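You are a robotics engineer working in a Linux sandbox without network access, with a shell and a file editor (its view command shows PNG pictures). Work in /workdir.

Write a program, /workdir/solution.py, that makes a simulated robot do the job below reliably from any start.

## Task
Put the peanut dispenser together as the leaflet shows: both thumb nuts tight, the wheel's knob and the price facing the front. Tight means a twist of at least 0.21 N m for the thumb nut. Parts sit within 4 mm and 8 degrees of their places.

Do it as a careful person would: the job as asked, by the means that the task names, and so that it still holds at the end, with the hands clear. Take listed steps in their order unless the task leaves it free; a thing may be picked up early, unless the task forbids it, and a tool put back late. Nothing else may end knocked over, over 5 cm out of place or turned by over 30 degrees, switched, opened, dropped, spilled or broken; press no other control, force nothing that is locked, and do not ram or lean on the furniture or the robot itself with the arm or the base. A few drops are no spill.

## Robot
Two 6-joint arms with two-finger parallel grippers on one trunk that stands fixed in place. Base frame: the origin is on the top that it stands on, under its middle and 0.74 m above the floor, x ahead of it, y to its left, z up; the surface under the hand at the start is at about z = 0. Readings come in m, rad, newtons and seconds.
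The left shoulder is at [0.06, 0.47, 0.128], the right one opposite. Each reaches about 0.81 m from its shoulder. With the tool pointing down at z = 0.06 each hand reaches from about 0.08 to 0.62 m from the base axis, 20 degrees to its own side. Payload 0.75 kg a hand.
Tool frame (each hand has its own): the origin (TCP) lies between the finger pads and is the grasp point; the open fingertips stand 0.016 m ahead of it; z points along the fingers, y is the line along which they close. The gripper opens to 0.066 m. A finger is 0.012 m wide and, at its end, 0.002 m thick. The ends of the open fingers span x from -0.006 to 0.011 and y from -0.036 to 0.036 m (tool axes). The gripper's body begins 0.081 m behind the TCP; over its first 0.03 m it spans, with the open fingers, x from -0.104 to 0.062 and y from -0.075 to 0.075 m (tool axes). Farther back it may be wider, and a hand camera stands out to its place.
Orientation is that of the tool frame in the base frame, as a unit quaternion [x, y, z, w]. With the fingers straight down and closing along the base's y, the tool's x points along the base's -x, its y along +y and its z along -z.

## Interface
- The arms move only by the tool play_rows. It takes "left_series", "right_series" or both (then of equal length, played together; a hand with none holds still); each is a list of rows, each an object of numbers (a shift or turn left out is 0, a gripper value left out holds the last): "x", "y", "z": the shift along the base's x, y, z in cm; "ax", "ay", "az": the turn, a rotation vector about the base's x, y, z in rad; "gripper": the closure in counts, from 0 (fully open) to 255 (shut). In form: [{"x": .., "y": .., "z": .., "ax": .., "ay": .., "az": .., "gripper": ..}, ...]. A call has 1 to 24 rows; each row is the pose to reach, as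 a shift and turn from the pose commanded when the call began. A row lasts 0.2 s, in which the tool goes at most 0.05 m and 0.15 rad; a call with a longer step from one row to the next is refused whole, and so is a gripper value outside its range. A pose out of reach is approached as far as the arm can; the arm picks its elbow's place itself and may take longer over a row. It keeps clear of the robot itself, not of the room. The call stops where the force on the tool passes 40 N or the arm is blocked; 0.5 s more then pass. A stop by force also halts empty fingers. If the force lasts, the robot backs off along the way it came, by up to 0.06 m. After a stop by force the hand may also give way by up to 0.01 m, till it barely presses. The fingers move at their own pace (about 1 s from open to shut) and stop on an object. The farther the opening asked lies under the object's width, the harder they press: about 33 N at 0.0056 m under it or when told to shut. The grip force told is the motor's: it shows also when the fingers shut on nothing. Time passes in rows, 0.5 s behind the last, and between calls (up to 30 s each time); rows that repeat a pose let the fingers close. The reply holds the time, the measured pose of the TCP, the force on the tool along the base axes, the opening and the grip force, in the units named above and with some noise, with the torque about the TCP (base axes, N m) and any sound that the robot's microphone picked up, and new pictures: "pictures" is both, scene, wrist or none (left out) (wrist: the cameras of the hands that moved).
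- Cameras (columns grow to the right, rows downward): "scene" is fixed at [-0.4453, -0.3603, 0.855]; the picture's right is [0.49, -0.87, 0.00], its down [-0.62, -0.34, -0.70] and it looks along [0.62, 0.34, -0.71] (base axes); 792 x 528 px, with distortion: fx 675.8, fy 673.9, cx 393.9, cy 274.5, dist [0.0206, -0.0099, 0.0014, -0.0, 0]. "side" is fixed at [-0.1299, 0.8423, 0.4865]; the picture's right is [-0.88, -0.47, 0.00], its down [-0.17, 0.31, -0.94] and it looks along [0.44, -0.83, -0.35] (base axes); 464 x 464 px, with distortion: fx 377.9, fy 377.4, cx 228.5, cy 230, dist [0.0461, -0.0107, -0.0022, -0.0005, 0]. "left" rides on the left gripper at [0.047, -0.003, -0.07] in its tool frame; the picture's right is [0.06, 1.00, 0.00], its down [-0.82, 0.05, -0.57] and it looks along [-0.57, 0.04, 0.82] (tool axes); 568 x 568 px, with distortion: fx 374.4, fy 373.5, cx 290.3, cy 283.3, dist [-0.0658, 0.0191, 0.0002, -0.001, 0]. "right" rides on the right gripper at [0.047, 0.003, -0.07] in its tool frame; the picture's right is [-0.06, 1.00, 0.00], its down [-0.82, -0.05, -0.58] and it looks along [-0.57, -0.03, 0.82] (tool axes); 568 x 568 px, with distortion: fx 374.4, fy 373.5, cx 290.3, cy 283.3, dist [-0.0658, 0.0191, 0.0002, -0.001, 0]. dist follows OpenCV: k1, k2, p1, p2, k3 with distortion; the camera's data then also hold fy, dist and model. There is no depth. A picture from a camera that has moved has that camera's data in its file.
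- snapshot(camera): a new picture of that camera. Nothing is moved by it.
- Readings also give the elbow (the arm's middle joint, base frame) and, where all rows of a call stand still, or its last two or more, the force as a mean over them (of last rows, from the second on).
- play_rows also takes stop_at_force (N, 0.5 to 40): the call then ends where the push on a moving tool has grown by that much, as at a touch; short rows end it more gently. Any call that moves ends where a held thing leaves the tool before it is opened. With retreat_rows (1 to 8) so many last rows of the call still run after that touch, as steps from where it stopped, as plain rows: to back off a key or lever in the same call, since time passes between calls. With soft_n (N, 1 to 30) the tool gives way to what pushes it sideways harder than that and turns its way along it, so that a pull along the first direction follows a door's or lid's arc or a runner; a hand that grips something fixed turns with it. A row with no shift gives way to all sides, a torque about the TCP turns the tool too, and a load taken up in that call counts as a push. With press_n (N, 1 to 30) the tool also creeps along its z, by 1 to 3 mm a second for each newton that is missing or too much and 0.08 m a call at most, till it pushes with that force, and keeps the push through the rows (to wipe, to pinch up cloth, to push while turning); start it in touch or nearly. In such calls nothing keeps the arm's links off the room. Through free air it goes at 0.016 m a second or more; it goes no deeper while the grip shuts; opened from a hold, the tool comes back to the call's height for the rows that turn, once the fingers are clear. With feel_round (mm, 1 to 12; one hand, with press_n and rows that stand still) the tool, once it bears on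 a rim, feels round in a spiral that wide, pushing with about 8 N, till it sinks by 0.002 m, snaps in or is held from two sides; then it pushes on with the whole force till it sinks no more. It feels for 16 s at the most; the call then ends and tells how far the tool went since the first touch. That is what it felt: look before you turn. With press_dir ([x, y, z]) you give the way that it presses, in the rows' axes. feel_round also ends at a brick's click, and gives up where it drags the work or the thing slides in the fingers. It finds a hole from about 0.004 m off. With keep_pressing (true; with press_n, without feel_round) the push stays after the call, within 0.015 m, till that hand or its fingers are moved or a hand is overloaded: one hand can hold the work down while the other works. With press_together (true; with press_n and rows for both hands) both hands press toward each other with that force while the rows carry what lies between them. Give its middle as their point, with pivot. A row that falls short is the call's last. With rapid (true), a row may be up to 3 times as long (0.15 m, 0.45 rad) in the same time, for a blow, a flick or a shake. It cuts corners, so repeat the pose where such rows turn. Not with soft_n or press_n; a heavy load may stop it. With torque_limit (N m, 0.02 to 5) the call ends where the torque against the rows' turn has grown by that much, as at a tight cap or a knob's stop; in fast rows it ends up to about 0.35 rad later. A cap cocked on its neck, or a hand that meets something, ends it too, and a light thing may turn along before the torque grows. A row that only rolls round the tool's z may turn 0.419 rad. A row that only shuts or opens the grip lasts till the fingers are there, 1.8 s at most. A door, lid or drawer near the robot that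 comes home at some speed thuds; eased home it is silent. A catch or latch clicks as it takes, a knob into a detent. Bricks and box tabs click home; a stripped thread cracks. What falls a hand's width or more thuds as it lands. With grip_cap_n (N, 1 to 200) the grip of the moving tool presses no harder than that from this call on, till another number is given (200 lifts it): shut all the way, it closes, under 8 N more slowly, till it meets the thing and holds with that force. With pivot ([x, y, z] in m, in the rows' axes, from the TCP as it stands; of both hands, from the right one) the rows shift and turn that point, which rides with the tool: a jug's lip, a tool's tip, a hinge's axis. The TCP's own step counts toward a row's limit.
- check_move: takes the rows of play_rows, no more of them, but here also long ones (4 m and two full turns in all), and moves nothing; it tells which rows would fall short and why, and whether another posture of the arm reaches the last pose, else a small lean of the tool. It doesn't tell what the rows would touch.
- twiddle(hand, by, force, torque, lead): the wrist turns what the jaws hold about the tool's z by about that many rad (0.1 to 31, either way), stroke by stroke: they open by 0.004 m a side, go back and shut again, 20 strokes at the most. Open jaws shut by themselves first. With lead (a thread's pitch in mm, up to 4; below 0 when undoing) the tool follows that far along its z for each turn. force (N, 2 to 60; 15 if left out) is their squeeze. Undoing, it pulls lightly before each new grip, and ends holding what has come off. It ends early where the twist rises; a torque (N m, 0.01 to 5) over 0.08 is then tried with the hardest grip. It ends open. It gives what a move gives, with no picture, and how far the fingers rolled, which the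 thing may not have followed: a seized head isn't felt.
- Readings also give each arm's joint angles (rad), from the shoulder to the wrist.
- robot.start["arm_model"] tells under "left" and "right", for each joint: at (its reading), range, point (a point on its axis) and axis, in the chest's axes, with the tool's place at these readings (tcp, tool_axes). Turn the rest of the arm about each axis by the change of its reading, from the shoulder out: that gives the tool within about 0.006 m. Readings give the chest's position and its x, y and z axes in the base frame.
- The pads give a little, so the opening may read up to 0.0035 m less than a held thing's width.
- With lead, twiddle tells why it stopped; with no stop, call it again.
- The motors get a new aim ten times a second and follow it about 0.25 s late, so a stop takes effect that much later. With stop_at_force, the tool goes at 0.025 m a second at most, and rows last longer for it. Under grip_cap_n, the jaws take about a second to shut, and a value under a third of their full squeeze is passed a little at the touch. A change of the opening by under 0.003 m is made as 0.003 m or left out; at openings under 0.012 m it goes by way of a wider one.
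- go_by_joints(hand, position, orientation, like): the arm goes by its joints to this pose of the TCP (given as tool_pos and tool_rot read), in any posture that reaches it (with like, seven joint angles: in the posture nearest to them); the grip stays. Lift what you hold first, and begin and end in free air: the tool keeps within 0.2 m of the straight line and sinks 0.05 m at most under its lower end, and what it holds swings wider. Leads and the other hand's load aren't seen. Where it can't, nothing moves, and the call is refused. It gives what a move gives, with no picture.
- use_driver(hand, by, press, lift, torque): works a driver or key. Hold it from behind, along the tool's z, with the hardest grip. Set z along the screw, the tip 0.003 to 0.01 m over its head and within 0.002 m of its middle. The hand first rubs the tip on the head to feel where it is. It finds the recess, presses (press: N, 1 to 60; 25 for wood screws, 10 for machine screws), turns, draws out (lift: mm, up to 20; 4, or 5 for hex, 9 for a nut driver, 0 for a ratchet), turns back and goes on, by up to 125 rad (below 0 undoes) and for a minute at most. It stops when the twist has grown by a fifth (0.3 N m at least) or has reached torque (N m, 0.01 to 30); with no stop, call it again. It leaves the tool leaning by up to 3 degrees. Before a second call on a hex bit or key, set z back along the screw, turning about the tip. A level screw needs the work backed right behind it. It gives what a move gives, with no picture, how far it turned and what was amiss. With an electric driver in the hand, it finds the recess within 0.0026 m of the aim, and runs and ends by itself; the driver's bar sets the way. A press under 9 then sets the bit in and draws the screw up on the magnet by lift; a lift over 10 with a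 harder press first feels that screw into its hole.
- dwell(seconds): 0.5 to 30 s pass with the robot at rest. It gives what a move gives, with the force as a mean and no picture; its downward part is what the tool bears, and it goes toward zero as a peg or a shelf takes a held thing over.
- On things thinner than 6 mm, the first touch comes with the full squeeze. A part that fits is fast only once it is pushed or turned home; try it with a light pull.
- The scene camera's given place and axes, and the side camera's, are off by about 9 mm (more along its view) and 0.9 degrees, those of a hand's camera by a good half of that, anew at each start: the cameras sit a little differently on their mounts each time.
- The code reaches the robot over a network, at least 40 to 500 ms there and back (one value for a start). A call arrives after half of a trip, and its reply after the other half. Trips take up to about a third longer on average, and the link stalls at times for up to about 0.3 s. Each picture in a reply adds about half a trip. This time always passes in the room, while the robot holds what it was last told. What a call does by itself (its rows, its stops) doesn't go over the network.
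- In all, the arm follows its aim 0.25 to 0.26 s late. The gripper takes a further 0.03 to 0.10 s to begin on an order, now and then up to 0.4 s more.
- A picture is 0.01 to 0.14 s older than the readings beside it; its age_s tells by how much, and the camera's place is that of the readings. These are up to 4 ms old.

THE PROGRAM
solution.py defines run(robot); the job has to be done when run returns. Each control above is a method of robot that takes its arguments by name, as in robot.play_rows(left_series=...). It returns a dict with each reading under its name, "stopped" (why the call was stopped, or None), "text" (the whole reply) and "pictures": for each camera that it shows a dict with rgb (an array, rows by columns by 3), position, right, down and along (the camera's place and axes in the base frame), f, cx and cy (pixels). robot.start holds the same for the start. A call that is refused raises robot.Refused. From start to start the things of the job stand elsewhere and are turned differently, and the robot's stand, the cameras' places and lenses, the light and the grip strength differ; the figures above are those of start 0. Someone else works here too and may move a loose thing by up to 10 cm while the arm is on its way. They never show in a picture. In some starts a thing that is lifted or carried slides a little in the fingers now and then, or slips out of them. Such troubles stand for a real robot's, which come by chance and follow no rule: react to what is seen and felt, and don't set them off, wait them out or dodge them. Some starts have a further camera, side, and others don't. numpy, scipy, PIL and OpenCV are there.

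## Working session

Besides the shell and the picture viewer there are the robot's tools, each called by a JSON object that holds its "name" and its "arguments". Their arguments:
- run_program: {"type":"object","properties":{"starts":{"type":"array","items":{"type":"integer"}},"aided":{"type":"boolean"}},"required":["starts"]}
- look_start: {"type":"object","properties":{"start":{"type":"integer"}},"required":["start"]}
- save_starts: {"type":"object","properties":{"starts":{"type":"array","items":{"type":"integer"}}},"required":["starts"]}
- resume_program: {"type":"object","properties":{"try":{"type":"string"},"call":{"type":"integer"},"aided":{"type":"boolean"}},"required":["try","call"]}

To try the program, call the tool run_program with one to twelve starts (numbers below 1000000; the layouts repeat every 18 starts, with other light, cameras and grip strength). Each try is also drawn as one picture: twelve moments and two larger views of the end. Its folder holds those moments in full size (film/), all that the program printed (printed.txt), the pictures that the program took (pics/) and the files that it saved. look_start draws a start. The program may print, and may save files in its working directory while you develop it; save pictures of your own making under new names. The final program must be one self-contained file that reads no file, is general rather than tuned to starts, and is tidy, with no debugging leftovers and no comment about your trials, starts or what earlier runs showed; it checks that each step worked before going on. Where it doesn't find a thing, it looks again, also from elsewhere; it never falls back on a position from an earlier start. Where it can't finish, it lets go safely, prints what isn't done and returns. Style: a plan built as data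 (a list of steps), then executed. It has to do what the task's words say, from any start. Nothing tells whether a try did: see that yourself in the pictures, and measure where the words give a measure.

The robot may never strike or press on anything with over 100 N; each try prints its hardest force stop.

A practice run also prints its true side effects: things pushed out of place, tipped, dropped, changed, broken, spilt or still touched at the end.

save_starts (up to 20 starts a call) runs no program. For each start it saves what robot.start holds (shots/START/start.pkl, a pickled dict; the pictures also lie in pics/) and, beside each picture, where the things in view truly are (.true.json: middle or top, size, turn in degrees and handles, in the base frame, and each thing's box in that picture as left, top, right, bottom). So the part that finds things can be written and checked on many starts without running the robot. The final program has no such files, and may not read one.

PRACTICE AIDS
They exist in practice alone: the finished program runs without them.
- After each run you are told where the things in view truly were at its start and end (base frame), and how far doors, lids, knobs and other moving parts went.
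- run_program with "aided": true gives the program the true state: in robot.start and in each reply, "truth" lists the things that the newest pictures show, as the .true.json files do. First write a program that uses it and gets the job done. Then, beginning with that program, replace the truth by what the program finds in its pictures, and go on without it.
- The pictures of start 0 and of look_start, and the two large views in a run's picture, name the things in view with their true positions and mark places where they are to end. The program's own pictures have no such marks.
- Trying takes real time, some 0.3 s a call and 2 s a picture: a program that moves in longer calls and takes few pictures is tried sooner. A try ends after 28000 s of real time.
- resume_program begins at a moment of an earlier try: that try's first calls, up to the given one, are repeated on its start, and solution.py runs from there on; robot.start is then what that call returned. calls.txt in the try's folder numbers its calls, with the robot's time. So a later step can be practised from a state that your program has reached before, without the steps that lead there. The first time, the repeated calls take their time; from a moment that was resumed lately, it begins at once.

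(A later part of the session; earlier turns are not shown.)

```bash
cd /workdir && ls && wc -l src/* && cat dev/ed.py && cat dev/build.py
```

```text
backup
dev
pics
runs
shots
solution.py
src
start0
v
  112 src/10_geometry.py
  226 src/20_shapes.py
  177 src/30_vision.py
  283 src/40_arm.py
   92 src/50_plan.py
  325 src/60_world.py
  133 src/65_finder.py
   52 src/70_calibration.py
  601 src/80_job.py
 2001 total
def sub(path,a,b,n=1):
    path='/workdir/src/'+[f for f in __import__('os').listdir('/workdir/src') if f.startswith(path)][0]
    s=open(path).read(); assert s.count(a)>=1,(path,a); assert n==0 or s.count(a)==n,(path,a,s.count(a)); open(path,'w').write(s.replace(a,b))
def between(path,a,b,new):
    "replaces from the start of a up to (not including) b"
    path='/workdir/src/'+[f for f in __import__('os').listdir('/workdir/src') if f.startswith(path)][0]
    s=open(path).read(); assert s.count(a)==1,(a,s.count(a)); i=s.index(a); j=len(s) if b is None else s.index(b,i+1); open(path,'w').write(s[:i]+new+s[j:])
"""dev: python dev/build.py [wrapper.py]   (no wrapper: the final build, #dev lines dropped)"""
import glob,sys
src=''.join(open(f).read() for f in sorted(glob.glob('/workdir/src/*.py')))
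if len(sys.argv)>1:
    src+='\n'+open('/workdir/dev/common.py').read()+'\n'+open('/workdir/dev/wrap.py').read()+'\n'+open(sys.argv[1]).read()
else:
    src=''.join(l for l in src.splitlines(True) if not l.rstrip().endswith('#dev')).rstrip()+'\n'
compile(src,'solution.py','exec')
open('/workdir/solution.py','w').write(src); print(len(src.splitlines()),'lines')
```

```bash
cd /workdir && cat src/50_plan* src/60_world*
```

```text
# ---------------------------------------------------------------- the plan

@dataclass(frozen=True)
class Hold:
    """A way to pinch a part: where, across which width, along which headings and with which tilts of the hand.

    The point turns with the heading. A part that the camera sees `edge_on` does not show whether it has swivelled.
    """
    point: tuple
    width: float
    headings: tuple = (0, 180)
    tilts: tuple = (0, -10, 10, -20, 20, -30, 30, -40, 40, -50, 50)
    cost: float = 0.0
    edge_on: bool = False


ALL_ROUND, SQUARE, ACROSS = tuple(range(0, 360, 30)), (0, 90, 180, 270), (90, 270)
HOLDS = {
    "dish": [Hold((0, 0, 12), 58)],
    "cup": [Hold((0, 0, 30), 45, ALL_ROUND)],
    "bridge": [Hold((0, 0, 5), 60), Hold((0, 0, 7.2), 60, tilts=(0,), cost=1)],
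    "nut": [Hold((0, 0, 11), 30, ALL_ROUND, (0, -10, 10, -20, 20))],
    "spout": [Hold((0, 0, 36), 56, SQUARE)],
    "housing": [Hold((0, 0, 34), 56, ACROSS), Hold((0, 0, 23), 56, cost=0.3)],
    "wheel": [Hold((-43.2, 0, 17.2), 28.6, (90,)), Hold((43.2, 0, 17.2), 28.6, (270,))],
    "hopper": [Hold((0, 0, 88), 56)],
    "lid": [Hold((0, 0, 27), 22.8, ALL_ROUND)],
    "plate": [Hold((0, 0, 32), 6, edge_on=True), Hold((0, 0, 32), 60, ACROSS, cost=1)],
}
ASLANT = (-55, -45, -35, 35, 45, 55)
ANY_TILT = ASLANT + (-145, -135, -125, -90, 90, 125, 135, 145, 180)
RIGHTING_HOLDS = {
    "dish": [Hold((0, 0, 9), 58, tilts=ANY_TILT)],
    "cup": [Hold((0, 0, 24), 44, ALL_ROUND, ANY_TILT)],
    "nut": [Hold((0, 0, z), 30, ALL_ROUND, ANY_TILT) for z in (6, 10)],
    "spout": [Hold((0, 0, 32), 56, SQUARE, ANY_TILT)],
    "housing": [Hold((0, 0, 23), 56, SQUARE, ANY_TILT)],
    "hopper": [Hold((0, 0, 80), 56, tilts=ANY_TILT), Hold((0, 0, 4), 48, ACROSS, (-90, 90), cost=1)]
    + [Hold((0, y, 100), 3, ACROSS, ASLANT) for y in (-58.5, 58.5)],
}
TIPPED = {"dish": [(0, 90), (0, 180)], "cup": [(0, 88), (0, 180)], "nut": [(0, 90), (0, 180)],
          "spout": [(0, 66), (0, 90), (0, 180)], "housing": [(90, 0), (0, 90), (0, 180)],
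          "hopper": [(90, 0), (0, 48), (0, 90), (0, 180)]}
SYMMETRY = {"case": 2, "dish": 2, "cup": 12, "bridge": 2, "nut": 12, "spout": 4, "housing": 2, "hopper": 2, "lid": 2}
ON_THE_BOARD = {"bridge": 18, "plate": 9}


@dataclass(eq=False)
class Step:
    """One step of the leaflet. `seat` is the part's place in the frame of the foot, whose front is -y.

    On its way down into its `host` the part passes `gates`: each is a height over the seat, and the
    play that is left to either side from there on. In a `blind` step the held part hides the
    dispenser from the hand's camera.
    """
    text: str
    name: str
    seat: tuple
    host: str
    gates: list
    torque: float = 0.0
    blind: bool = False

    @property
    def kind(self):
        return self.name.split()[-1]

    @property
    def depth(self):
        return self.gates[0][0]

    @property
    def perch(self):
        """How far over its seat the part rests once it is let go: a nut stays on top of its thread."""
        return 7 if self.torque else 0


PLAN = [
    Step("set the dish between the foot's brackets", "dish", (0, 10, 14), "foot", [(4.5, 0.8)]),
    Step("stand the cup in the dish", "cup", (0, 10, 18), "dish", [(13, 1.2), (3.5, 1.2)]),
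    Step("lay the bridge on the posts", "bridge", (0, 10, 88), "foot", [(18.5, 0.8), (7.2, 0.7)]),
    Step("tighten the left thumb nut", "left nut", (-70, 10, 96), "foot", [(12, 0.8)], torque=0.21),
    Step("tighten the right thumb nut", "right nut", (70, 10, 96), "foot", [(12, 0.8)], torque=0.21),
    Step("hang the spout in the bridge", "spout", (0, 10, 70), "bridge", [(26, 4), (4, 1.5)]),
    Step("set the housing in the spout", "housing", (0, 10, 104), "spout", [(8, 0.8)]),
    Step("lay the wheel in the notches, knob to the front", "wheel", (0, 10, 120.8), "housing", [(35, 2), (19, 1)]),
    Step("set the hopper in the housing", "hopper", (0, 10, 146), "housing", [(8, 0.8)], blind=True),
    Step("put the lid on the hopper", "lid", (0, 10, 246), "hopper", [(8, 0.8)], blind=True),
    Step("stand the price plate in its slot, price to the front", "plate", (-62, -54, 17), "foot", [(8, 0.8)]),
]


# ---------------------------------------------------------------- the bench and the ways across it

STEADY_ELBOW = 1.45
TAKING, PARTING = 26, 12
HOVER, FAR = 65, 40
LOW, HIGH = 120, 270
AXLE = box([0], (-28, 28), [17.2])


@dataclass(eq=False)
class Thing:
    kind: str
    frame: np.ndarray

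    @property
    def shape(self):
        return SHAPES[self.kind]

    @property
    def cloud(self):
        return apply(self.frame, self.shape.cloud)


@dataclass
class Grasp:
    """How an arm holds a part at some place. `grip` is the tool's pose in the part's frame."""
    arm: Arm
    hold: Hold
    tilt: float
    grip: np.ndarray
    cost: float


@lru_cache(maxsize=None)
def grips(kind, righting):
    """Each hold, heading and tilt in which the hand's body clears the part, with the tool's pose in its frame."""
    found = []
    for hold in RIGHTING_HOLDS.get(kind, ()) if righting else HOLDS[kind]:
        body = hand_spheres(hold.width)[FINGERS:]
        for bearing, tilt in product(hold.headings, hold.tilts):
            grip = turn(z=bearing * DEG) @ pose(hold.point) @ DOWN @ turn(y=tilt * DEG) @ pose(-PINCH)
            if (SHAPES[kind].distance(apply(grip, body[:, :3])) - body[:, 3]).min() > 4.5:
                found.append((hold, bearing, tilt, grip))
    return found


def rests(kind):
    """The poses in which a thing may be found: on the drying board if it is kept there, upright, or tipped over."""
    on_board = [flat(z=ON_THE_BOARD[kind])] if kind in ON_THE_BOARD else []
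    turns = [turn(x * DEG, y * DEG) for x, y in TIPPED.get(kind, ())]
    return on_board + [pose()] + [raised(t, -apply(t, SHAPES[kind].hull.points)[:, 2].min()) for t in turns]


def tipped(frame):
    return lean(frame) > 0.5


def approach(frame, grip):
    """The direction from which the hand comes: from above, or along its fingers if the part has tipped over."""
    return -(frame @ grip)[:3, 2] if tipped(frame) else UP


def carried(arm):
    return Thing(arm.load.kind, arm.tool() @ arm.load.frame)


def misfit(thing, seat):
    """How far the thing's middle is beside its place in the seat, and how far any of it is too high."""
    local, shape = inv(seat) @ thing.frame, thing.shape
    marks = AXLE if thing.kind == "wheel" else shape.cloud
    return norm((apply(local, shape.middle) - shape.middle)[:2]), (apply(local, marks) - marks)[:, 2].max()


def best_pair(picks, places):
    """The cost of the best way from one place to another, and its grasps at both ends."""
    pairs = [(picks[sort].cost + places[sort].cost, picks[sort], places[sort]) for sort in picks if sort in places]
    return min(pairs, key=lambda pair: pair[0], default=(np.inf, None, None))


class Bench:
    """Where the things are, and which poses and ways keep clear of them.

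    Up to the `ceiling` things may stand that have not been seen, so that space counts as cramped.
    """

    def __init__(self, arms):
        self.arms, self.ceiling = arms, 0
        self.things = [Thing("mast", pose())]
        self.things += [Thing(kind, flat(*arm.shoulder[:2])) for arm in arms for kind in ("arm base", "arm's berth")]

    def gaps(self, spheres, ignore=(), table=True):
        """How far each sphere is from the table and the things on it, up to FAR."""
        shape, spheres = spheres.shape[:-1], spheres.reshape(-1, 4)
        heights = spheres[:, 2] - spheres[:, 3] if table else np.full(len(spheres), np.inf)
        least = np.minimum(heights, (heights - self.ceiling).clip(6, FAR))
        for thing in self.things:
            if thing not in ignore:
                local = apply(inv(thing.frame), spheres[:, :3])
                near = norm(local - local.clip(thing.shape.low, thing.shape.high), axis=1) - spheres[:, 3] < least
                if near.any():
                    least[near] = np.minimum(least[near], thing.shape.distance(local[near]) - spheres[near, 3])
        return least.reshape(shape)

    def room(self, arm, frames, opening, load=None):
        """The least gap that the arm and its load leave at each of these tool poses."""
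        spheres = np.array([arm.spheres(frame, opening) for frame in frames])
        if load is not None:
            carried = np.array([apply(frame, load.cloud) for frame in frames])
            spheres = np.concatenate([spheres, np.pad(carried, ((0, 0), (0, 0), (0, 1)), constant_values=5)], axis=1)
        return self.gaps(spheres).min(1)

    def clearance(self, arm, frame, opening, way=UP, ignore=()):
        """The least gaps that the fingertips and the rest of the arm leave on their way to this tool pose."""
        gaps = self.gaps(np.array([arm.spheres(pose(way * z) @ frame, opening) for z in (0, 20, 40, HOVER)]), ignore)
        return gaps[:, :TIPS].min(), gaps[:, TIPS:].min()

    def route(self, arm, goal):
        """Joint angles that lead the arm to the joint angles `goal` on a short way that keeps well clear of all."""
        def room(joints):
            return self.room(arm, [arm.tool(q) for q in joints], arm.opening, arm.load)

        def length(steps):
            return norm(steps * (450, 450, 350, 150, 200, 60), axis=-1)

        def cost(a, b):
            joints = np.linspace(a, b, 2 + int(length(b - a) / 15))
            gaps = room(joints)
            least = np.min([gap - 2 + 0.1 * length(joints - end) for end, gap in ends], axis=0).clip(max=5)
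            return np.inf if (gaps < least).any() else length(b - a) * (1 + np.mean((4 - gaps / 8).clip(0) ** 3))

        def detours(q, guesses):
            frame = arm.tool(q)
            inward = (arm.shoulder - frame[:3, 3]) * (1, 1, 0)
            shifts = [inward / norm(inward) * back + UP * up for back in (0, 70, 180) for up in (0, 30, 70, 130, 240)]
            shifts += [-frame[:3, 2] * back for back in (40, 100)]
            shifted = [arm.joints_for(pose(s) @ frame) for s in shifts[1:] if arm.ease(pose(s) @ frame) > 0]
            swung = [q - SHOULDER * lift for lift in (0.12, 0.3, 0.55)]
            swung += list(RANDOM.normal(q - SHOULDER * 0.3, 0.2, (guesses, 6)))
            legs = [(cost(q, aim), aim) for aim in [q] + shifted + list(np.clip(swung, LOWEST, HIGHEST))]
            return [leg for leg in legs if leg[0] < np.inf]

        ends = list(zip((arm.joints, goal), room([arm.joints, goal])))
        for guesses in (0, 50) if ends[1][1] > 0 else ():
            pairs = product(detours(arm.joints, guesses), detours(goal, guesses))
            best, way = np.inf, None
            for bound, a, b in sorted(((p + q + length(b - a), a, b) for (p, a), (q, b) in pairs), key=lambda w: w[0]):
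                if bound >= best:
                    break
                total = bound - length(b - a) + cost(a, b)
                if total < best:
                    best, way = total, [a, b, goal]
            if way:
                dbg("   route", best, ends[0][1], ends[1][1], min(room(np.linspace(a, b, 20)).min() for a, b in zip([arm.joints] + way, way)))  #dev
                return way
        raise Trouble(f"the {arm.side} arm has no clear way")

    def travel(self, arm, goal):
        """Takes the arm to the joint angles, after the other one has got out of the way."""
        for other in self.arms:
            if other is not arm:
                self.park(other)
        self.go(arm, goal)

    def park(self, arm):
        if not arm.parked:
            self.go(arm, PARKED)

    def go(self, arm, goal):
        arm.trim = pose()
        way = [arm.joints] + self.route(arm, goal)
        for before, aim in zip(way, way[1:]):
            if norm(aim - before) > 1e-3:
                arm.sweep(aim)

    def withdraw(self, arm, heights=(10, 25, HOVER)):
        """Lifts the hand straight up from its work, as far as the arm can and as there is room overhead."""
        def room(frame):
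            return self.gaps(arm.spheres(frame, arm.opening)[TIPS:]).min()

        for frame in [raised(arm.tool(), height) for height in heights]:
            if arm.ease(frame) > -0.03 and room(frame) > min(4, room(arm.tool()) - 1):
                arm.glide(frame, PINCH)

    def widen(self, arm):
        """Opens the fingers as far as there is room."""
        openings = np.arange(OPEN, arm.opening + 2, -5)
        if len(openings):
            arm.grip(max(openings, key=lambda opening: min(6, *self.room(arm, [arm.tool()], opening))))

    def viewpoint(self, arm, spot, distance, slant, side):
        """Joint angles at which the camera sees the spot past the fingers, if there are any.

        The line of sight should lean by `slant` degrees, and run `side` degrees off the arm's own way.
        """
        outward = np.arctan2(*(spot - arm.shoulder)[1::-1])
        sight = arm.stated_mount[:3, 3] + distance * np.array([-np.sin(22 * DEG), 0, np.cos(22 * DEG)])
        choices = sorted(product(range(-165, 166, 15), range(-20, 61, 5)),
                         key=lambda c: abs(c[0] - side) + 3 * abs(c[1] - slant))
        for bearing, leaning in choices:
            frame = flat(*spot, outward + bearing * DEG) @ DOWN @ turn(y=(22 - leaning) * DEG) @ pose(-sight)
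            if arm.ease(frame) > 0.03 and self.room(arm, [frame], OPEN)[0] > 25:
                return arm.joints_for(frame)
        return None

    def view(self, arm, spot, distance, slant=0, side=0, ceiling=LOW):
        """A list with a picture of the spot, or an empty one if the arm cannot get a view of it."""
        self.ceiling = ceiling
        try:
            joints = self.viewpoint(arm, np.array(spot, float), distance, slant, side)
            if joints is None:
                return []
            self.travel(arm, joints)
        finally:
            self.ceiling = 0
        arm.grip(OPEN)
        return [arm.look()]

    def grasps(self, thing, frame, lift=HOVER, spare=TAKING, care=0.4, sorts=None, ignore=()):
        """The best grasp of each sort on the thing at this pose; those of one sort differ only by its symmetry.

        The fingers open `spare` wider than the thing. A stretched arm is unsteady, which counts by `care`.
        """
        found = {}
        for arm, (hold, bearing, tilt, grip) in product(self.arms, grips(thing.kind, tipped(thing.frame))):
            sort, tool = (arm, hold, tilt, bearing % (360 // SYMMETRY.get(thing.kind, 1))), frame @ grip
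            slant, way = lean(tool @ DOWN) / DEG, approach(frame, grip)
            if slant > 62 or sorts is not None and sort not in sorts:
                continue
            ease = min(arm.ease(pose(shift) @ tool) for shift in (0 * UP, lift * UP, lift * way))
            if ease <= 0:
                continue
            stretch = max(0, STEADY_ELBOW - arm.joints_for(raised(tool, lift / 3))[2])
            cost = hold.cost + slant / 80 + 4 * max(0, 0.15 - ease) + care * stretch * (1 + 2 * stretch)
            if sort not in found or cost < found[sort].cost:
                tips, rest = self.clearance(arm, tool, hold.width + spare, way, [thing, *ignore])
                cost += max(0, 1 - tips / 7) + max(0, 1.5 - rest / 12) ** 2
                if tips > 0.5 and rest > 3 and (sort not in found or cost < found[sort].cost):
                    found[sort] = Grasp(arm, hold, tilt, grip, cost)
        return found

    def free_places(self, kind, near, ignore=(), rest=pose()):
        """Poses in which a thing of this kind could rest clear of all others, those next to `near` first."""
        size = norm(apply(rest, SHAPES[kind].cloud)[:, :2], axis=1).max()
        spots = sorted(box(range(80, 441, 30), range(-330, 331, 30), [0]), key=lambda spot: norm((spot - near)[:2]))
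        yaws = np.arange(0, 360 / (1 if tipped(rest) else SYMMETRY.get(kind, 1)), 45) * DEG
        for spot in spots:
            if self.gaps(np.array([[*spot[:2], z, size] for z in (0, 50, 100)]), ignore, table=False).min() > 15:
                yield from (flat(*spot, yaw) @ rest for yaw in yaws)

    def stopover(self, thing, picks, places):
        """The best free place to put the thing down on its way: the whole cost, the first two grasps, the pose."""
        best, ideal = (np.inf, None, None, None), sum(min(g.cost for g in end.values()) for end in (picks, places))
        sorts = {sort for end in (picks, places) for sort in sorted(end, key=lambda s: end[s].cost)[:12]}
        for frame in islice(self.free_places(thing.kind, (140, 0, 0), [thing]), 240):
            there = self.grasps(thing, frame, sorts=sorts)
            cost, pick, put = best_pair(picks, there)
            cost += best_pair(there, places)[0]
            if cost < best[0]:
                best = cost, pick, put, frame
            if cost < ideal + 0.8:
                break
        return best

    def moves(self, thing, step, seat, may_stop):
        """Ways to start the thing toward its seat: the cost, the thing, the first two grasps, and a stopover or None."""
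        if tipped(thing.frame):
            cost, pick, put, frame = self.righting(thing)
            yield cost + 5, thing, pick, put, frame
            return
        picks = self.grasps(thing, thing.frame)
        places = self.grasps(thing, seat, step.depth + 25, PARTING, care=2)
        places = {sort: grasp for sort, grasp in places.items() if grasp.tilt >= 0 or not step.blind}
        hides_seat = step.blind and norm((thing.frame - seat)[:3, 3]) < 100
        cost, pick, place = best_pair(picks, {} if hides_seat else places)
        yield cost, thing, pick, place, None
        if may_stop and picks and places and cost > 1:
            cost, pick, place, frame = self.stopover(thing, picks, places)
            yield cost + (1.5 if thing.kind == "plate" else 0.4), thing, pick, place, frame

    def righting(self, thing):
        """Two grasps and a free place that bring a tipped thing upright, or to where it can be turned further."""
        picks = self.grasps(thing, thing.frame)
        for rest in sorted(rests(thing.kind), key=lean) if picks else ():
            options = []
            sorts = {sort for sort, pick in picks.items() if abs(abs(pick.tilt) - lean(rest) / DEG) < 60}
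            places = self.free_places(thing.kind, thing.frame[:3, 3], [thing], rest)
            for frame in islice(places, 0, 500, 3) if sorts and lean(rest) < lean(thing.frame) + 0.2 else ():
                cost, pick, put = best_pair(picks, self.grasps(thing, frame, sorts=sorts))
                if tipped(rest) and cost < np.inf:
                    onward = [g.cost for g in self.grasps(thing, frame).values() if abs(g.tilt) < lean(rest) / DEG - 10]
                    cost += min(onward, default=np.inf)
                if cost < np.inf:
                    options.append((cost, pick, put, frame))
                if len(options) == 30:
                    break
            if options:
                return min(options, key=lambda option: option[0])
        return np.inf, None, None, None

    def resting_place(self, arm):
        """The nearest free place where the arm can leave what it holds, upright if it can."""
        kind = arm.load.kind
        for rest in sorted(rests(kind)[kind in ON_THE_BOARD:], key=lean):
            for place in self.free_places(kind, arm.tool()[:3, 3], rest=rest):
                for yaw in np.arange(0, 2 * np.pi, 2 * np.pi / SYMMETRY.get(kind, 1)):
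                    tool = place @ flat(yaw=yaw) @ inv(arm.load.frame)
                    if min(arm.ease(tool), arm.ease(raised(tool, HOVER))) > 0.1:
                        tips, others = self.clearance(arm, tool, arm.hold.width + TAKING)
                        if tips > -3 and others > 5:
                            return tool @ arm.load.frame
        raise Trouble(f"there is no free place for the {kind}")

    def way_to(self, thing, loose):
        """Which of the loose things keeps the hand off this one, and a grasp and a free place to move it by."""
        for other in sorted(loose, key=lambda other: norm((other.frame - thing.frame)[:2, 3]))[1:4]:
            if self.grasps(thing, thing.frame, ignore=[other]) and not tipped(other.frame):
                picks = self.grasps(other, other.frame)
                places = (frame for frame in self.free_places(other.kind, other.frame[:3, 3], [other])
                          if norm((frame - thing.frame)[:2, 3]) > 170)
                for frame in islice(places, 120 if picks else 0):
                    cost, pick, put = best_pair(picks, self.grasps(other, frame, sorts=picks))
                    if cost < 2 * min(grasp.cost for grasp in picks.values()) + 0.6:
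                        return other, pick, put, frame
        raise Trouble(f"no hand can get at the {thing.kind}")
```

```bash
cd /workdir && cat src/80_job*
```

```text
# ---------------------------------------------------------------- the job

OVERVIEWS = {"left": [(110, 210), (290, 210), (460, 210), (290, 0)],
             "right": [(110, 0), (290, 0), (460, -20), (440, -220), (110, -210), (320, -420)]}
FURTHER_OVERVIEWS = {"left": [(250, 400), (460, 0), (110, 0)], "right": [(290, -210), (110, -420), (480, -440)]}
FOOT_VIEWS = [(25, -75), (45, 0), (25, 75), (0, 165), (5, 0)]
CHECK_VIEWS = [(50, 30), (25, 60), (45, -30)]
INVENTORY = ["board", "bridge", "plate", "case", "leaflet", "lid", "housing", "dish", "spout", "hopper", "wheel",
             "cup", "nut", "nut"]
SEEN, FOUND = 0.32, 0.45
PITCH, ROLL_FRICTION = 1.25, 0.06
PATIENCE = 6


class Gate:
    """An opening on a part's way down: where it may be, given the offsets from the aim at which the part stuck."""

    OFFSETS = box(np.linspace(-2.5, 2.5, 21), np.linspace(-2.5, 2.5, 21), [0])

    def __init__(self, height, play):
        self.height, self.play = height, play
        self.odds = np.exp(-norm(self.OFFSETS, axis=1) / 0.45)

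    def chance(self, offset, blur):
        return (0.5 + 0.5 * np.tanh((self.play - abs(self.OFFSETS - offset)[:, :2]) / blur)).prod(1)

    def missed(self, offset):
        self.odds *= 1 - 0.85 * self.chance(offset, 0.3)

    def best_offset(self):
        return max(self.OFFSETS, key=lambda offset: self.odds @ self.chance(offset, 0.5))


def screw(arm, point):
    """Rolls the gripped nut on by most of a turn, pressing it down lightly. Gives the twist reached if it met a stop."""
    sink = SHOULDER / arm.radius(point)
    arm.play([arm.taut(arm.joints, SHOULDER) + sink * 1.5])
    try:
        for end in (-0.2, HIGHEST[5] - 0.5):
            arm.play([arm.aim + ROLL * (end - arm.aim[5]) + sink * PITCH / 2], torque_limit=0.15)
        return 0.0
    except Stop as stop:
        if "torque" not in str(stop):
            raise
    arm.play([arm.taut(arm.joints) + ROLL * 0.02])
    torques = [0.0]
    while len(torques) < 11 and np.mean(torques[-2:]) < 0.33:
        arm.play([arm.aim + ROLL * 0.04], rest=2)
        torques.append(abs(arm.reply[arm.side + "_ft_torque"][2]) - ROLL_FRICTION)
    dbg("   twists", np.array(torques))  #dev
    return max(np.convolve(torques, [0.5, 0.5]))


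class Job:
    """The assembly. Parts are `loose`, in a hand, or `built` in; a step is `done` once its check has passed."""

    def __init__(self, robot):
        self.arms = [Arm(robot, side) for side in ("left", "right")]
        self.bench = Bench(self.arms)
        self.mishaps = (Trouble, robot.Refused)
        self.foot = None
        self.loose, self.built, self.done = [], {}, set()
        self.last_seen = {}

    @property
    def pending(self):
        return [step for step in PLAN if step.name not in self.done]

    def others(self, *things):
        return [thing for thing in self.bench.things if thing not in things and thing.kind != "arm's berth"]

    # Getting to know the bench

    def overviews(self, spots, ceiling=HIGH):
        return [picture for arm in self.arms for x, y in spots[arm.side]
                for picture in self.bench.view(arm, (x, y, 0), 440, ceiling=ceiling)]

    def find_foot(self, pictures):
        """Starts the calibration from the overviews, in which each arm is still some degrees off."""
        calibration = None
        for arm in self.arms:
            own = [picture for picture in pictures if picture.arm is arm]
            for picture in sorted(own, key=lambda p: -(colours(p)["green"] & (p.blocked == 0)).sum()):
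                score, frame = search("foot", [picture], [], pose(), (8, 8, 15), (3, 3, 4))
                if score > 0.5:
                    calibration = calibration or Calibration(self.arms, Thing("foot", frame))
                    seen = sight(picture, SHAPES["foot"], frame, spread((8, 8, 15), (3, 3, 4)))
                    if calibration.add(picture, inv(picture.frame) @ seen.frame):
                        break
            else:
                return None
            for other in best_views(own, SHAPES["foot"], calibration.foot.frame):
                if other is not picture:
                    calibration.add(other)
        return calibration

    def calibrate(self):
        """Finds the foot and calibrates both arms on it. Gives the overviews, or nothing if the foot was lost."""
        pictures, calibration = [], None
        for spots in (OVERVIEWS, FURTHER_OVERVIEWS):
            if calibration is None:
                pictures += self.overviews(spots)
                calibration = self.find_foot(pictures)
        if calibration is None:
            return []
        self.foot = self.built["foot"] = calibration.foot
        score, frame = search("leaflet", pictures, self.others())
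        nearby = [self.foot, Thing("leaflet", frame)] if score > FOUND else [self.foot]
        self.bench.things += nearby
        distance, ceiling = (250, LOW) if score > FOUND else (400, HIGH)
        seen = [calibration.add(picture) for arm in self.arms[::-1] for angles in FOOT_VIEWS
                for picture in self.bench.view(arm, self.foot.frame[:3, 3] + 20 * UP, distance, *angles, ceiling)]
        dbg("foot", self.foot.frame[:2, 3], heading(self.foot.frame) / DEG, sum(seen), "errors", calibration.state)  #dev
        self.bench.things = [thing for thing in self.bench.things if thing not in nearby]
        return pictures if sum(seen) >= 0.7 * len(seen) else []

    def spot(self, kind, pictures, rests):
        """The best score for a thing of this kind in any of these resting poses, and its pose."""
        known = [thing for thing in self.others() if thing.kind != "board" or kind not in ON_THE_BOARD]
        score, frame = max((search(kind, pictures, known, rest) for rest in rests), key=lambda found: found[0])
        dbg("found", kind, score, None if frame is None else np.r_[frame[:3, 3], heading(frame) / DEG, lean(frame) / DEG])  #dev
        return score, frame

    def add(self, kind, frame, pictures):
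        thing = Thing(kind, frame)
        self.bench.things.append(thing)
        if kind in HOLDS:
            self.loose.append(thing)
        if kind == "plate":
            self.face_price_forward(thing, pictures)

    def survey(self):
        """Calibrates the arms and finds everything on the table."""
        for arm in self.arms:
            arm.play([np.r_[arm.joints[0], PARKED[1:]], PARKED], 0.8, closure=0)
            arm.anchor(PARKED)
        pictures = self.calibrate() or self.calibrate() or self.calibrate()
        if not pictures:
            raise Trouble("the dispenser's foot is not to be seen")
        self.bench.things.append(self.foot)
        missing = list(INVENTORY)
        for spots in (None, FURTHER_OVERVIEWS):
            if spots and missing:
                pictures += self.overviews(spots)
            for kind in list(missing):
                score, frame = self.spot(kind, pictures, rests(kind)[:1])
                if score > FOUND:
                    self.add(kind, frame, pictures)
                    missing.remove(kind)

    @staticmethod
    def face_price_forward(plate, pictures):
        """Turns the plate's model so that its -y face is the printed one."""
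        contrast = {-1: [], 1: []}
        for picture, side in product(pictures, BOTH):
            to_camera = inv(picture.frame) @ plate.frame
            eye = inv(to_camera)[:3, 3]
            pixels = picture.project(apply(to_camera, box(np.arange(-22, 23), [3 * side], np.arange(14, 36))))
            if side * eye[1] > 0.3 * norm(eye) and picture.shows(pixels).all():
                greens = picture.rgb[(*pixels.round().astype(int).T[::-1], 1)]
                contrast[side].append(np.percentile(greens, 8) / np.percentile(greens, 80))
        dbg("plate", contrast)  #dev
        front, back = (np.median(contrast[side] or 0.75) for side in BOTH)
        if back < front:
            plate.frame = plate.frame @ flat(yaw=np.pi)

    # Keeping track

    def seat(self, step):
        """Where the step's part belongs, given where its host stands."""
        host_seat = next((flat(*other.seat) for other in PLAN if other.name == step.host), pose())
        return self.built[step.host].frame @ inv(host_seat) @ flat(*step.seat)

    def track(self, picture, spot, doubted=()):
        """Follows the dispenser, which slides easily, and trims the arm to agree with the picture at the spot.

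        The `doubted` things only count as hiding what is behind them.
        """
        foot, trimmed = self.foot.frame, not np.array_equal(picture.arm.trim, pose())
        group = Group([(thing.shape, inv(foot) @ thing.frame) for thing in self.built.values() if thing not in doubted])
        drift = spread(*((0.4, 0.1) if trimmed else (1.2, 0.3)), inv(foot) @ pose(spot))
        doubts = [drift + spread((shift, shift, 0), (0, 0, degrees)) for shift, degrees in ((0.6, 0.2), (5, 2), (14, 6))]
        seen = sight_widely(picture, group, foot, doubts, [*doubted, *self.loose], enough=0.6)
        change = seen.frame @ inv(foot)
        dbg("   track", seen.score, seen.count, mmdeg(pose(-spot) @ change @ pose(spot)))  #dev
        if seen.count < 100:
            return
        if seen.score < SEEN:
            raise Astray("the dispenser is not where it was")
        slide = flat(*apply(change, spot)[:2], 0, heading(change)) @ flat(*-spot[:2])
        self.shift(slide)
        picture.arm.trim = slide @ inv(change) @ picture.arm.trim

    def shift(self, slide):
        for thing in self.built.values():
            thing.frame = slide @ thing.frame

    def watch(self, arm, thing):
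        """Brings a loose thing's pose up to date from where the hand is."""
        picture, upright = arm.look(), pose(axes=thing.frame[:3, :3].T)
        doubts = [spread((shift, shift, 1.5), (0.5, 0.5, shift), upright) for shift in (3, 10)]
        seen = sight_widely(picture, thing.shape, thing.frame, doubts, self.others(thing))
        note("take", picture, [(thing.kind, seen.frame)], seen.score, mmdeg(inv(thing.frame) @ seen.frame))  #dev
        if seen.score < SEEN:
            self.lose(thing)
            raise Trouble(f"the {thing.kind} is not where it was")
        thing.frame = seen.frame

    def watch_load(self, picture):
        """Brings the held part's pose in the fingers up to date. Tells whether it was seen."""
        arm, load = picture.arm, picture.arm.load
        pinch, swivel = inv(load.frame) @ pose(PINCH), 0.3 if arm.hold.edge_on else 10
        doubts = [spread((1.5, 0.4, 1.5), min(0.6, swivel), pinch), spread((5, 0.4, 5), (0.6, swivel, 0.6), pinch)]
        for swing in (0, -3 * swivel, 3 * swivel):
            guess = arm.tool() @ pose(PINCH) @ turn(y=swing * DEG) @ pose(-PINCH) @ arm.grasped
            seen = sight_widely(picture, load.shape, guess, doubts)
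            dbg("   in hand", seen.score, seen.count, mmdeg(pose(-PINCH) @ inv(arm.tool()) @ seen.frame @ inv(load.frame) @ pose(PINCH)))  #dev
            if seen.score > SEEN + abs(swing) / 400:
                load.frame = inv(arm.tool()) @ seen.frame
                slip = untwist(inv(arm.grasped) @ load.frame)
                if norm(slip[:3]) > 2 or norm(slip[3:]) > 1.5 * DEG:
                    arm.grasped = load.frame
                return True
        return False

    def lose(self, thing):
        for things in (self.bench.things, self.loose):
            if thing in things:
                things.remove(thing)
        self.last_seen[thing.kind] = thing.frame[:3, 3] * (1, 1, 0)

    def views_round(self, spot, distance, slant):
        arm = min(self.arms, key=lambda arm: norm(arm.shoulder - spot))
        return [picture for side in (0, 90, -90) for picture in self.bench.view(arm, spot, distance, slant, side)]

    def seek(self, kind):
        """Looks for a part that has gone, first round its last place and then all over the table."""
        pictures = self.views_round(self.last_seen.get(kind, self.foot.frame[:3, 3]), 380, 5)
        for spots, needed in ((None, FOUND + 0.1), (OVERVIEWS, FOUND + 0.05), (FURTHER_OVERVIEWS, FOUND)):
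            pictures += self.overviews(spots, LOW) if spots else []
            score, frame = self.spot(kind, pictures, rests(kind))
            if score > FOUND - 0.1:
                pictures += self.views_round(apply(frame, SHAPES[kind].middle), 270, 30)
                score, frame = self.spot(kind, pictures, rests(kind))
            if score > needed:
                return self.add(kind, frame, pictures)
        raise Trouble(f"the {kind} is not to be seen")

    def seek_dispenser(self):
        """Finds the dispenser again after it has been moved."""
        known = self.others(*self.built.values())
        score, frame = search("foot", self.overviews(OVERVIEWS), known)
        if score < FOUND:
            raise Astray("the dispenser is not to be seen")
        self.shift(frame @ inv(self.foot.frame))

    # Taking and leaving

    def fetch(self, step):
        """Takes the step's part so that it can go to its seat. Gives the arm, and its trim at the seat if known.

        If need be, a part that is in the way is moved first, or this one is righted or put down on its way.
        """
        for legs_left in range(6, -1, -1):
            if not any(thing.kind == step.kind for thing in self.loose):
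                self.seek(step.kind)
            options = [option for thing in self.loose if thing.kind == step.kind
                       for option in self.bench.moves(thing, step, self.seat(step), legs_left > 0)]
            cost, thing, pick, place, stopover = min(options, key=lambda option: option[0])
            if cost == np.inf:
                thing, pick, place, stopover = self.bench.way_to(thing, self.loose)
            dbg("FETCH", step.name, thing.kind, pick.arm.side, "tilt", pick.tilt, [float(round(o[0], 2)) for o in options], None if stopover is None else stopover[:2, 3])  #dev
            trim = self.rehearse(step, place) if step.blind and stopover is None else pose()
            self.take(thing, pick, place)
            if stopover is None:
                return pick.arm, trim
            self.set_down(pick.arm, stopover)
        raise Trouble(f"no arm can take the {step.kind} to its place")

    def rehearse(self, step, grasp):
        """Sights the seat with the empty hand, from the very pose in which it will bring the part."""
        self.bench.travel(grasp.arm, grasp.arm.joints_for(raised(self.seat(step) @ grasp.grip, step.depth + 8)))
        self.watch_seat(grasp.arm.look(), step)
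        return grasp.arm.trim

    def take(self, thing, grasp, wanted):
        """Picks the thing up. A symmetric one then counts as held in the `wanted` grasp, which looks the same."""
        def goal(back=0):
            return pose(way * back) @ thing.frame @ grasp.grip

        arm, way, opening = grasp.arm, approach(thing.frame, grasp.grip), grasp.hold.width + TAKING
        arm.grip(min(opening, arm.opening))
        self.bench.travel(arm, arm.joints_for(goal(HOVER)))
        arm.grip(opening)
        clear = min(HOVER, ((thing.cloud - apply(goal(), PINCH)) @ way).max() + 9)
        for _ in range(2):
            self.watch(arm, thing)
            if self.bench.clearance(arm, goal(), opening, way, [thing])[1] < 0:
                raise Trouble(f"the {thing.kind} lies too close to something for this grasp")
            arm.poise(goal(clear), PINCH, 0.8, 3, tries=8)
        if arm.lower(goal(4), PINCH, way, stride=6) > 3:
            raise Trouble(f"the fingers do not get round the {thing.kind}")
        arm.poise(goal(), PINCH, 0.6, 3, tries=6)
        arm.lower(goal(), PINCH, swing=True)
        offset = untwist(inv(arm.tool()) @ goal()) * (1, 0, 1, 0, 1, 0)
        arm.grip(0)
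        dbg("gripped", arm.opening, arm.reply[arm.side + "_grip_force"], offset)  #dev
        if not arm.holds(grasp.hold.width):
            raise Trouble(f"the fingers missed the {thing.kind}")
        self.lose(thing)
        arm.hold, arm.grasped = grasp.hold, twist(offset) @ inv(wanted.grip)
        arm.load = Thing(thing.kind, arm.grasped)
        self.bench.withdraw(arm, (12, 45))

    def release(self, arm):
        """Opens the fingers a little, and gives the part that they have let go."""
        arm.relax()
        thing = carried(arm)
        arm.grip(arm.hold.width + PARTING)
        arm.load = None
        self.bench.things.append(thing)
        return thing

    def draw_off(self, arm):
        self.bench.withdraw(arm)
        self.bench.widen(arm)

    def set_down(self, arm, frame):
        self.bench.travel(arm, arm.joints_for(raised(frame @ inv(arm.load.frame), 35)))
        self.watch_load(arm.look())
        goal, point = frame @ inv(arm.load.frame), arm.load.frame[:3, 3]
        arm.poise(raised(goal, 6), point, 2, 3, tries=4)
        arm.lower(raised(goal, -3), point)
        thing = self.release(arm)
        thing.frame = frame
        self.loose.append(thing)
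        self.draw_off(arm)
        self.watch(arm, thing)

    def clear_hands(self):
        """After a mishap: notes what has slipped out, lifts the hands clear and puts down what they still hold."""
        for arm in self.arms:
            if not arm.parked:
                arm.relax()
            if arm.load and not arm.holds(arm.hold.width):
                self.note_drop(carried(arm))
                arm.load = None
            if not arm.load:
                self.bench.widen(arm)
            if self.bench.room(arm, [arm.tool()], arm.opening, arm.load)[0] < 15:
                self.bench.withdraw(arm, (10, 25, 45))
            if arm.load:
                self.set_down(arm, self.bench.resting_place(arm))

    def note_drop(self, thing):
        """A part that slipped out over its seat may have fallen into it, which the next review will tell."""
        step = self.pending[0]
        if step.kind == thing.kind and norm((thing.frame - self.seat(step))[:2, 3]) < 25:
            thing.frame = raised(self.seat(step), step.perch)
            self.bench.things.append(thing)
            self.built[step.name] = thing
        else:
            self.lose(thing)

    # Putting in

    def watch_seat(self, picture, step, screens=()):
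        """Brings the dispenser's pose up to date, and that of the part which has the step's seat."""
        self.track(picture, self.seat(step)[:3, 3] + step.gates[-1][0] * UP, screens)
        host = self.built[step.host]
        if host is not self.foot:
            seen = sight(picture, host.shape, host.frame, spread((0.5, 0.5, 0.1), (0.05, 0.05, 0.4)),
                         self.others(host) + list(screens))
            dbg("   host", seen.score, seen.count, mmdeg(inv(host.frame) @ seen.frame))  #dev
            if seen.score > 0.55 and seen.count > 100:
                host.frame = host.frame @ level(inv(host.frame) @ seen.frame)
        note("aim", picture, [(t.kind, t.frame) for t in list(screens) + list(self.built.values())[::-1]])  #dev

    def aim(self, arm, step):
        """Looks at the held part and the dispenser. Gives the seat, and the part's origin in the tool frame."""
        picture = arm.look()
        if not self.watch_load(picture):
            raise Trouble(f"the {step.kind} is not to be seen in the fingers")
        self.watch_seat(picture, step, [carried(arm)])
        dbg("   at", mmdeg(inv(self.seat(step)) @ arm.tool() @ arm.load.frame))  #dev
        tips, rest = self.bench.clearance(arm, self.seat(step) @ inv(arm.load.frame), arm.opening)
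        if tips < -2 or rest < 0:
            raise Trouble(f"the {step.kind} has shifted too far in the fingers")
        return self.seat(step), arm.load.frame[:3, 3]

    def insert(self, step, arm, trim):
        """Lowers the held part through the step's gates. Where it lands on a rim, it is lifted and tried again.

        On the last stretch it is steered toward the dispenser's axis, so that the parts' play does not add up.
        """
        def goal(height, offset=(0, 0, 0)):
            return seat @ pose(offset) @ flat(z=height) @ inv(arm.load.frame)

        seat, span = self.seat(step), max(20, arm.load.shape.high[0])
        gates = [Gate(*gate) for gate in step.gates]
        self.bench.travel(arm, arm.joints_for(goal(step.depth + 25)))
        arm.trim = trim
        seat, point = self.aim(arm, step)
        arm.poise(goal(step.depth + 2), point, 0.8, 4, span, tries=8)
        for _ in range(24):
            gate, offset = gates[0], gates[0].best_offset()
            seat, point = self.aim(arm, step)
            arm.poise(goal(gate.height, offset), point, min(0.8, gate.play / 2), 3, span, tries=14)
            left = arm.lower(goal(gate.height - 3.5, offset), point, swing=True, leeway=gate.play + 0.8)
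            reached = apply(inv(seat) @ arm.tool(), point)
            dbg("ATTEMPT", step.name, offset[:2], reached, left, "q2", arm.joints[2])  #dev
            if left < 1.5 and len(gates) > 1:
                gates.pop(0)
                arm.lower(goal(gates[0].height + 4), point)
                continue
            if left < 1.5:
                centred = apply(inv(seat) @ self.foot.frame, step.seat).clip(-gate.play, gate.play) * (1, 1, 0)
                left = arm.lower(goal(-6 if step.blind else step.perch - 0.7, centred), point)
                if step.blind and left < 1:
                    raise Trouble(f"nothing bears the {step.kind} where its seat should be")
                seat, point = self.aim(arm, step)
                if misfit(carried(arm), seat)[1] < step.perch + 2.8:
                    return
            gate.missed(reached)
        raise Trouble(f"the {step.kind} does not go in")

    # Screwing

    def tighten(self, step):
        """Screws the nut down, a turn at a time, till the wrist's motor tells that it is tight."""
        def over(arm, height):
            q = arm.joints_for(flat(*nut.frame[:3, 3] + (10 + height) * UP) @ DOWN @ pose(-point))
            return np.r_[q[:5], LOWEST[5] + 0.05]

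        def centre():
            self.watch_nut(arm, step)
            arm.poise(arm.tool(over(arm, 0)), point, 0.6, 0, 5, tries=8)

        nut, point, width = self.built[step.name], PINCH * UP, HOLDS["nut"][0].width
        arm = max(self.arms, key=lambda arm: over(arm, 0)[2])
        self.bench.travel(arm, over(arm, 30))
        arm.grip(width + PARTING)
        centre()
        for _ in range(20):
            centre()
            gap = (nut.frame - self.seat(step))[2, 3]
            arm.grip(0)
            if not arm.holds(width):
                raise Trouble("the fingers missed the nut")
            torque = screw(arm, point)
            dbg("STROKE", gap, torque, arm.opening, arm.joints[5], apply(arm.tool(), point) - nut.frame[:3, 3], "q2", arm.joints[2])  #dev
            arm.relax()
            arm.grip(width + PARTING)
            if torque > step.torque + 0.03 and gap < PITCH + 1:
                nut.frame = raised(nut.frame, -gap)
                return self.draw_off(arm)
            self.bench.withdraw(arm, [3])
            arm.play([np.r_[arm.aim[:5], LOWEST[5] + 0.05]], rest=1)
        raise Trouble("the nut does not get tight")

    def watch_nut(self, arm, step):
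        picture, nut = arm.look(), self.built[step.name]
        self.track(picture, nut.frame[:3, 3], [nut])
        seen = sight_widely(picture, nut.shape, nut.frame, [spread(1, 0.3), spread(4, 0.3)], self.others(nut))
        note("stroke", picture, [("nut", seen.frame)] + [(t.kind, t.frame) for t in self.built.values() if t is not nut], seen.score, seen.frame[:3, 3] - self.seat(step)[:3, 3])  #dev
        if seen.score < SEEN:
            raise Trouble("the nut does not show on its stud")
        nut.frame = flat(*seen.frame[:3, 3])

    # Checking

    def views_of(self, things):
        """Pictures of these things from round the dispenser's front, each taken only when it is asked for."""
        cloud = np.concatenate([thing.cloud for thing in things])
        spot, distance = (cloud.min(0) + cloud.max(0)) / 2, 240 + 0.55 * np.ptp(cloud[:, 2])
        for (slant, side), arm in product(CHECK_VIEWS, self.arms):
            yield from self.bench.view(arm, spot, distance, slant, side * np.sign(arm.shoulder[1]))

    def sight_in_seat(self, picture, step):
        """Fits the step's part near its seat. Gives the fit, and whether that shows the part sitting right."""
        thing, seat = self.built[step.name], self.seat(step)
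        perch = np.clip((thing.frame - seat)[2, 3], 0, step.perch)
        doubts = [spread((1, 1, 1.5 + perch), 0.7), spread(3, 3), spread(6, 7)]
        seen = sight_widely(picture, thing.shape, raised(seat, perch), doubts, self.others(thing), enough=0.65)
        aside, high = misfit(Thing(thing.kind, seen.frame), seat)
        note("placed", picture, [(thing.kind, seen.frame)], seen.score, seen.count, aside, high, mmdeg(inv(seat) @ seen.frame))  #dev
        return seen, seen.score > SEEN and aside < 3.6 and -3 < high < (step.depth - 1.5 if step.torque else 2.5)

    def inspect(self, steps, spot, pictures):
        """Goes through the pictures till each step's part has mostly shown in its seat, or bears one that has.

        A part that shows elsewhere counts as loose again, and one that does not show where it should as lost.
        """
        doubted, votes, sightings = list(steps), Counter(), {step: [] for step in steps}
        for picture in pictures:
            self.track(picture, spot, [self.built[step.name] for step in doubted])
            for step in list(doubted):
                seen, right = self.sight_in_seat(picture, step)
                if seen.count > 50 and seen.score > SEEN:
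                    votes[step] += 1 if right else -1
                if seen.count > 50 and not right:
                    sightings[step].append(seen)
                if votes[step] > 0:
                    self.settle(step, seen.frame)
                    doubted.remove(step)
            for step in steps[::-1]:
                if step not in doubted:
                    doubted = [other for other in doubted if other.name != step.host]
            if not doubted:
                return
        amiss = [step for step in doubted if sightings[step] or step.name not in self.done]
        for step in steps:
            if step in amiss or step.host not in self.built:
                self.take_out(step, max(sightings[step], key=lambda seen: seen.score, default=None))
        if amiss:
            raise Trouble("not in its seat: the " + ", the ".join(step.name for step in amiss))

    def settle(self, step, frame):
        """Notes where a newly placed part sits. Its top shows best, and what is neither nut nor wheel stands upright."""
        if step.name not in self.done:
            thing, seat = self.built[step.name], self.seat(step)
            upright = seat @ level(inv(seat) @ frame @ flat(z=thing.shape.high[2]))
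            thing.frame = frame if step.kind in ("nut", "wheel") else upright

    def take_out(self, step, seen):
        """Counts a part as loose where it was seen, or else as lost. A nut that sits too low is upside down."""
        thing = self.built.pop(step.name)
        self.done.discard(step.name)
        if seen and seen.score > SEEN:
            inverted = step.torque and (seen.frame - self.seat(step))[2, 3] < -3
            thing.frame = seen.frame @ flat(z=19) @ DOWN if inverted else seen.frame
            self.loose.append(thing)
        else:
            self.lose(thing)

    def review(self):
        """Looks the whole dispenser over."""
        steps = [step for step in PLAN if step.name in self.built]
        try:
            self.inspect(steps, self.foot.frame[:3, 3] + 50 * UP, self.views_of(self.built.values()))
        except Astray:
            self.seek_dispenser()
            raise

    # The steps

    def do(self, step):
        if step.name not in self.built:
            arm, trim = self.fetch(step)
            self.insert(step, arm, trim)
            thing = self.built[step.name] = self.release(arm)
            self.draw_off(arm)
            self.inspect([step], self.seat(step)[:3, 3], chain([arm.look()], self.views_of([thing])))
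        if step.torque:
            self.tighten(step)
        self.done.add(step.name)

    def assemble(self):
        """Works through the plan. After a mishap, and at the end, the hands are cleared and the work is reviewed."""
        setbacks, shaken = Counter(), False
        while True:
            task = self.pending[0].text if self.pending else "look the work over"
            try:
                if shaken or not self.pending:
                    self.clear_hands()
                    self.review()
                    shaken = False
                if not self.pending:
                    return
                checkpoint(self)  #dev
                self.do(self.pending[0])
            except self.mishaps as mishap:
                print(f"While trying to {task}: {mishap}.")
                dbg("TROUBLE", mishap)  #dev
                shaken, setbacks[task] = True, setbacks[task] + 1
                if setbacks[task] >= PATIENCE:
                    raise

    def leave(self):
        """Puts down whatever is still held and takes the arms out of the way."""
        for _ in range(3):
            try:
                self.clear_hands()
                for arm in self.arms:
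                    self.bench.park(arm)
                return
            except self.mishaps as mishap:
                print(f"While leaving: {mishap}.")


def run(robot):
    job = Job(robot)
    try:
        job.survey()
        job.assemble()
        print("The dispenser is put together.")
    except job.mishaps as mishap:
        print(f"Giving up: {mishap}.")
    job.leave()
    for step in job.pending:
        print(f"Not done: {step.text}.")
```

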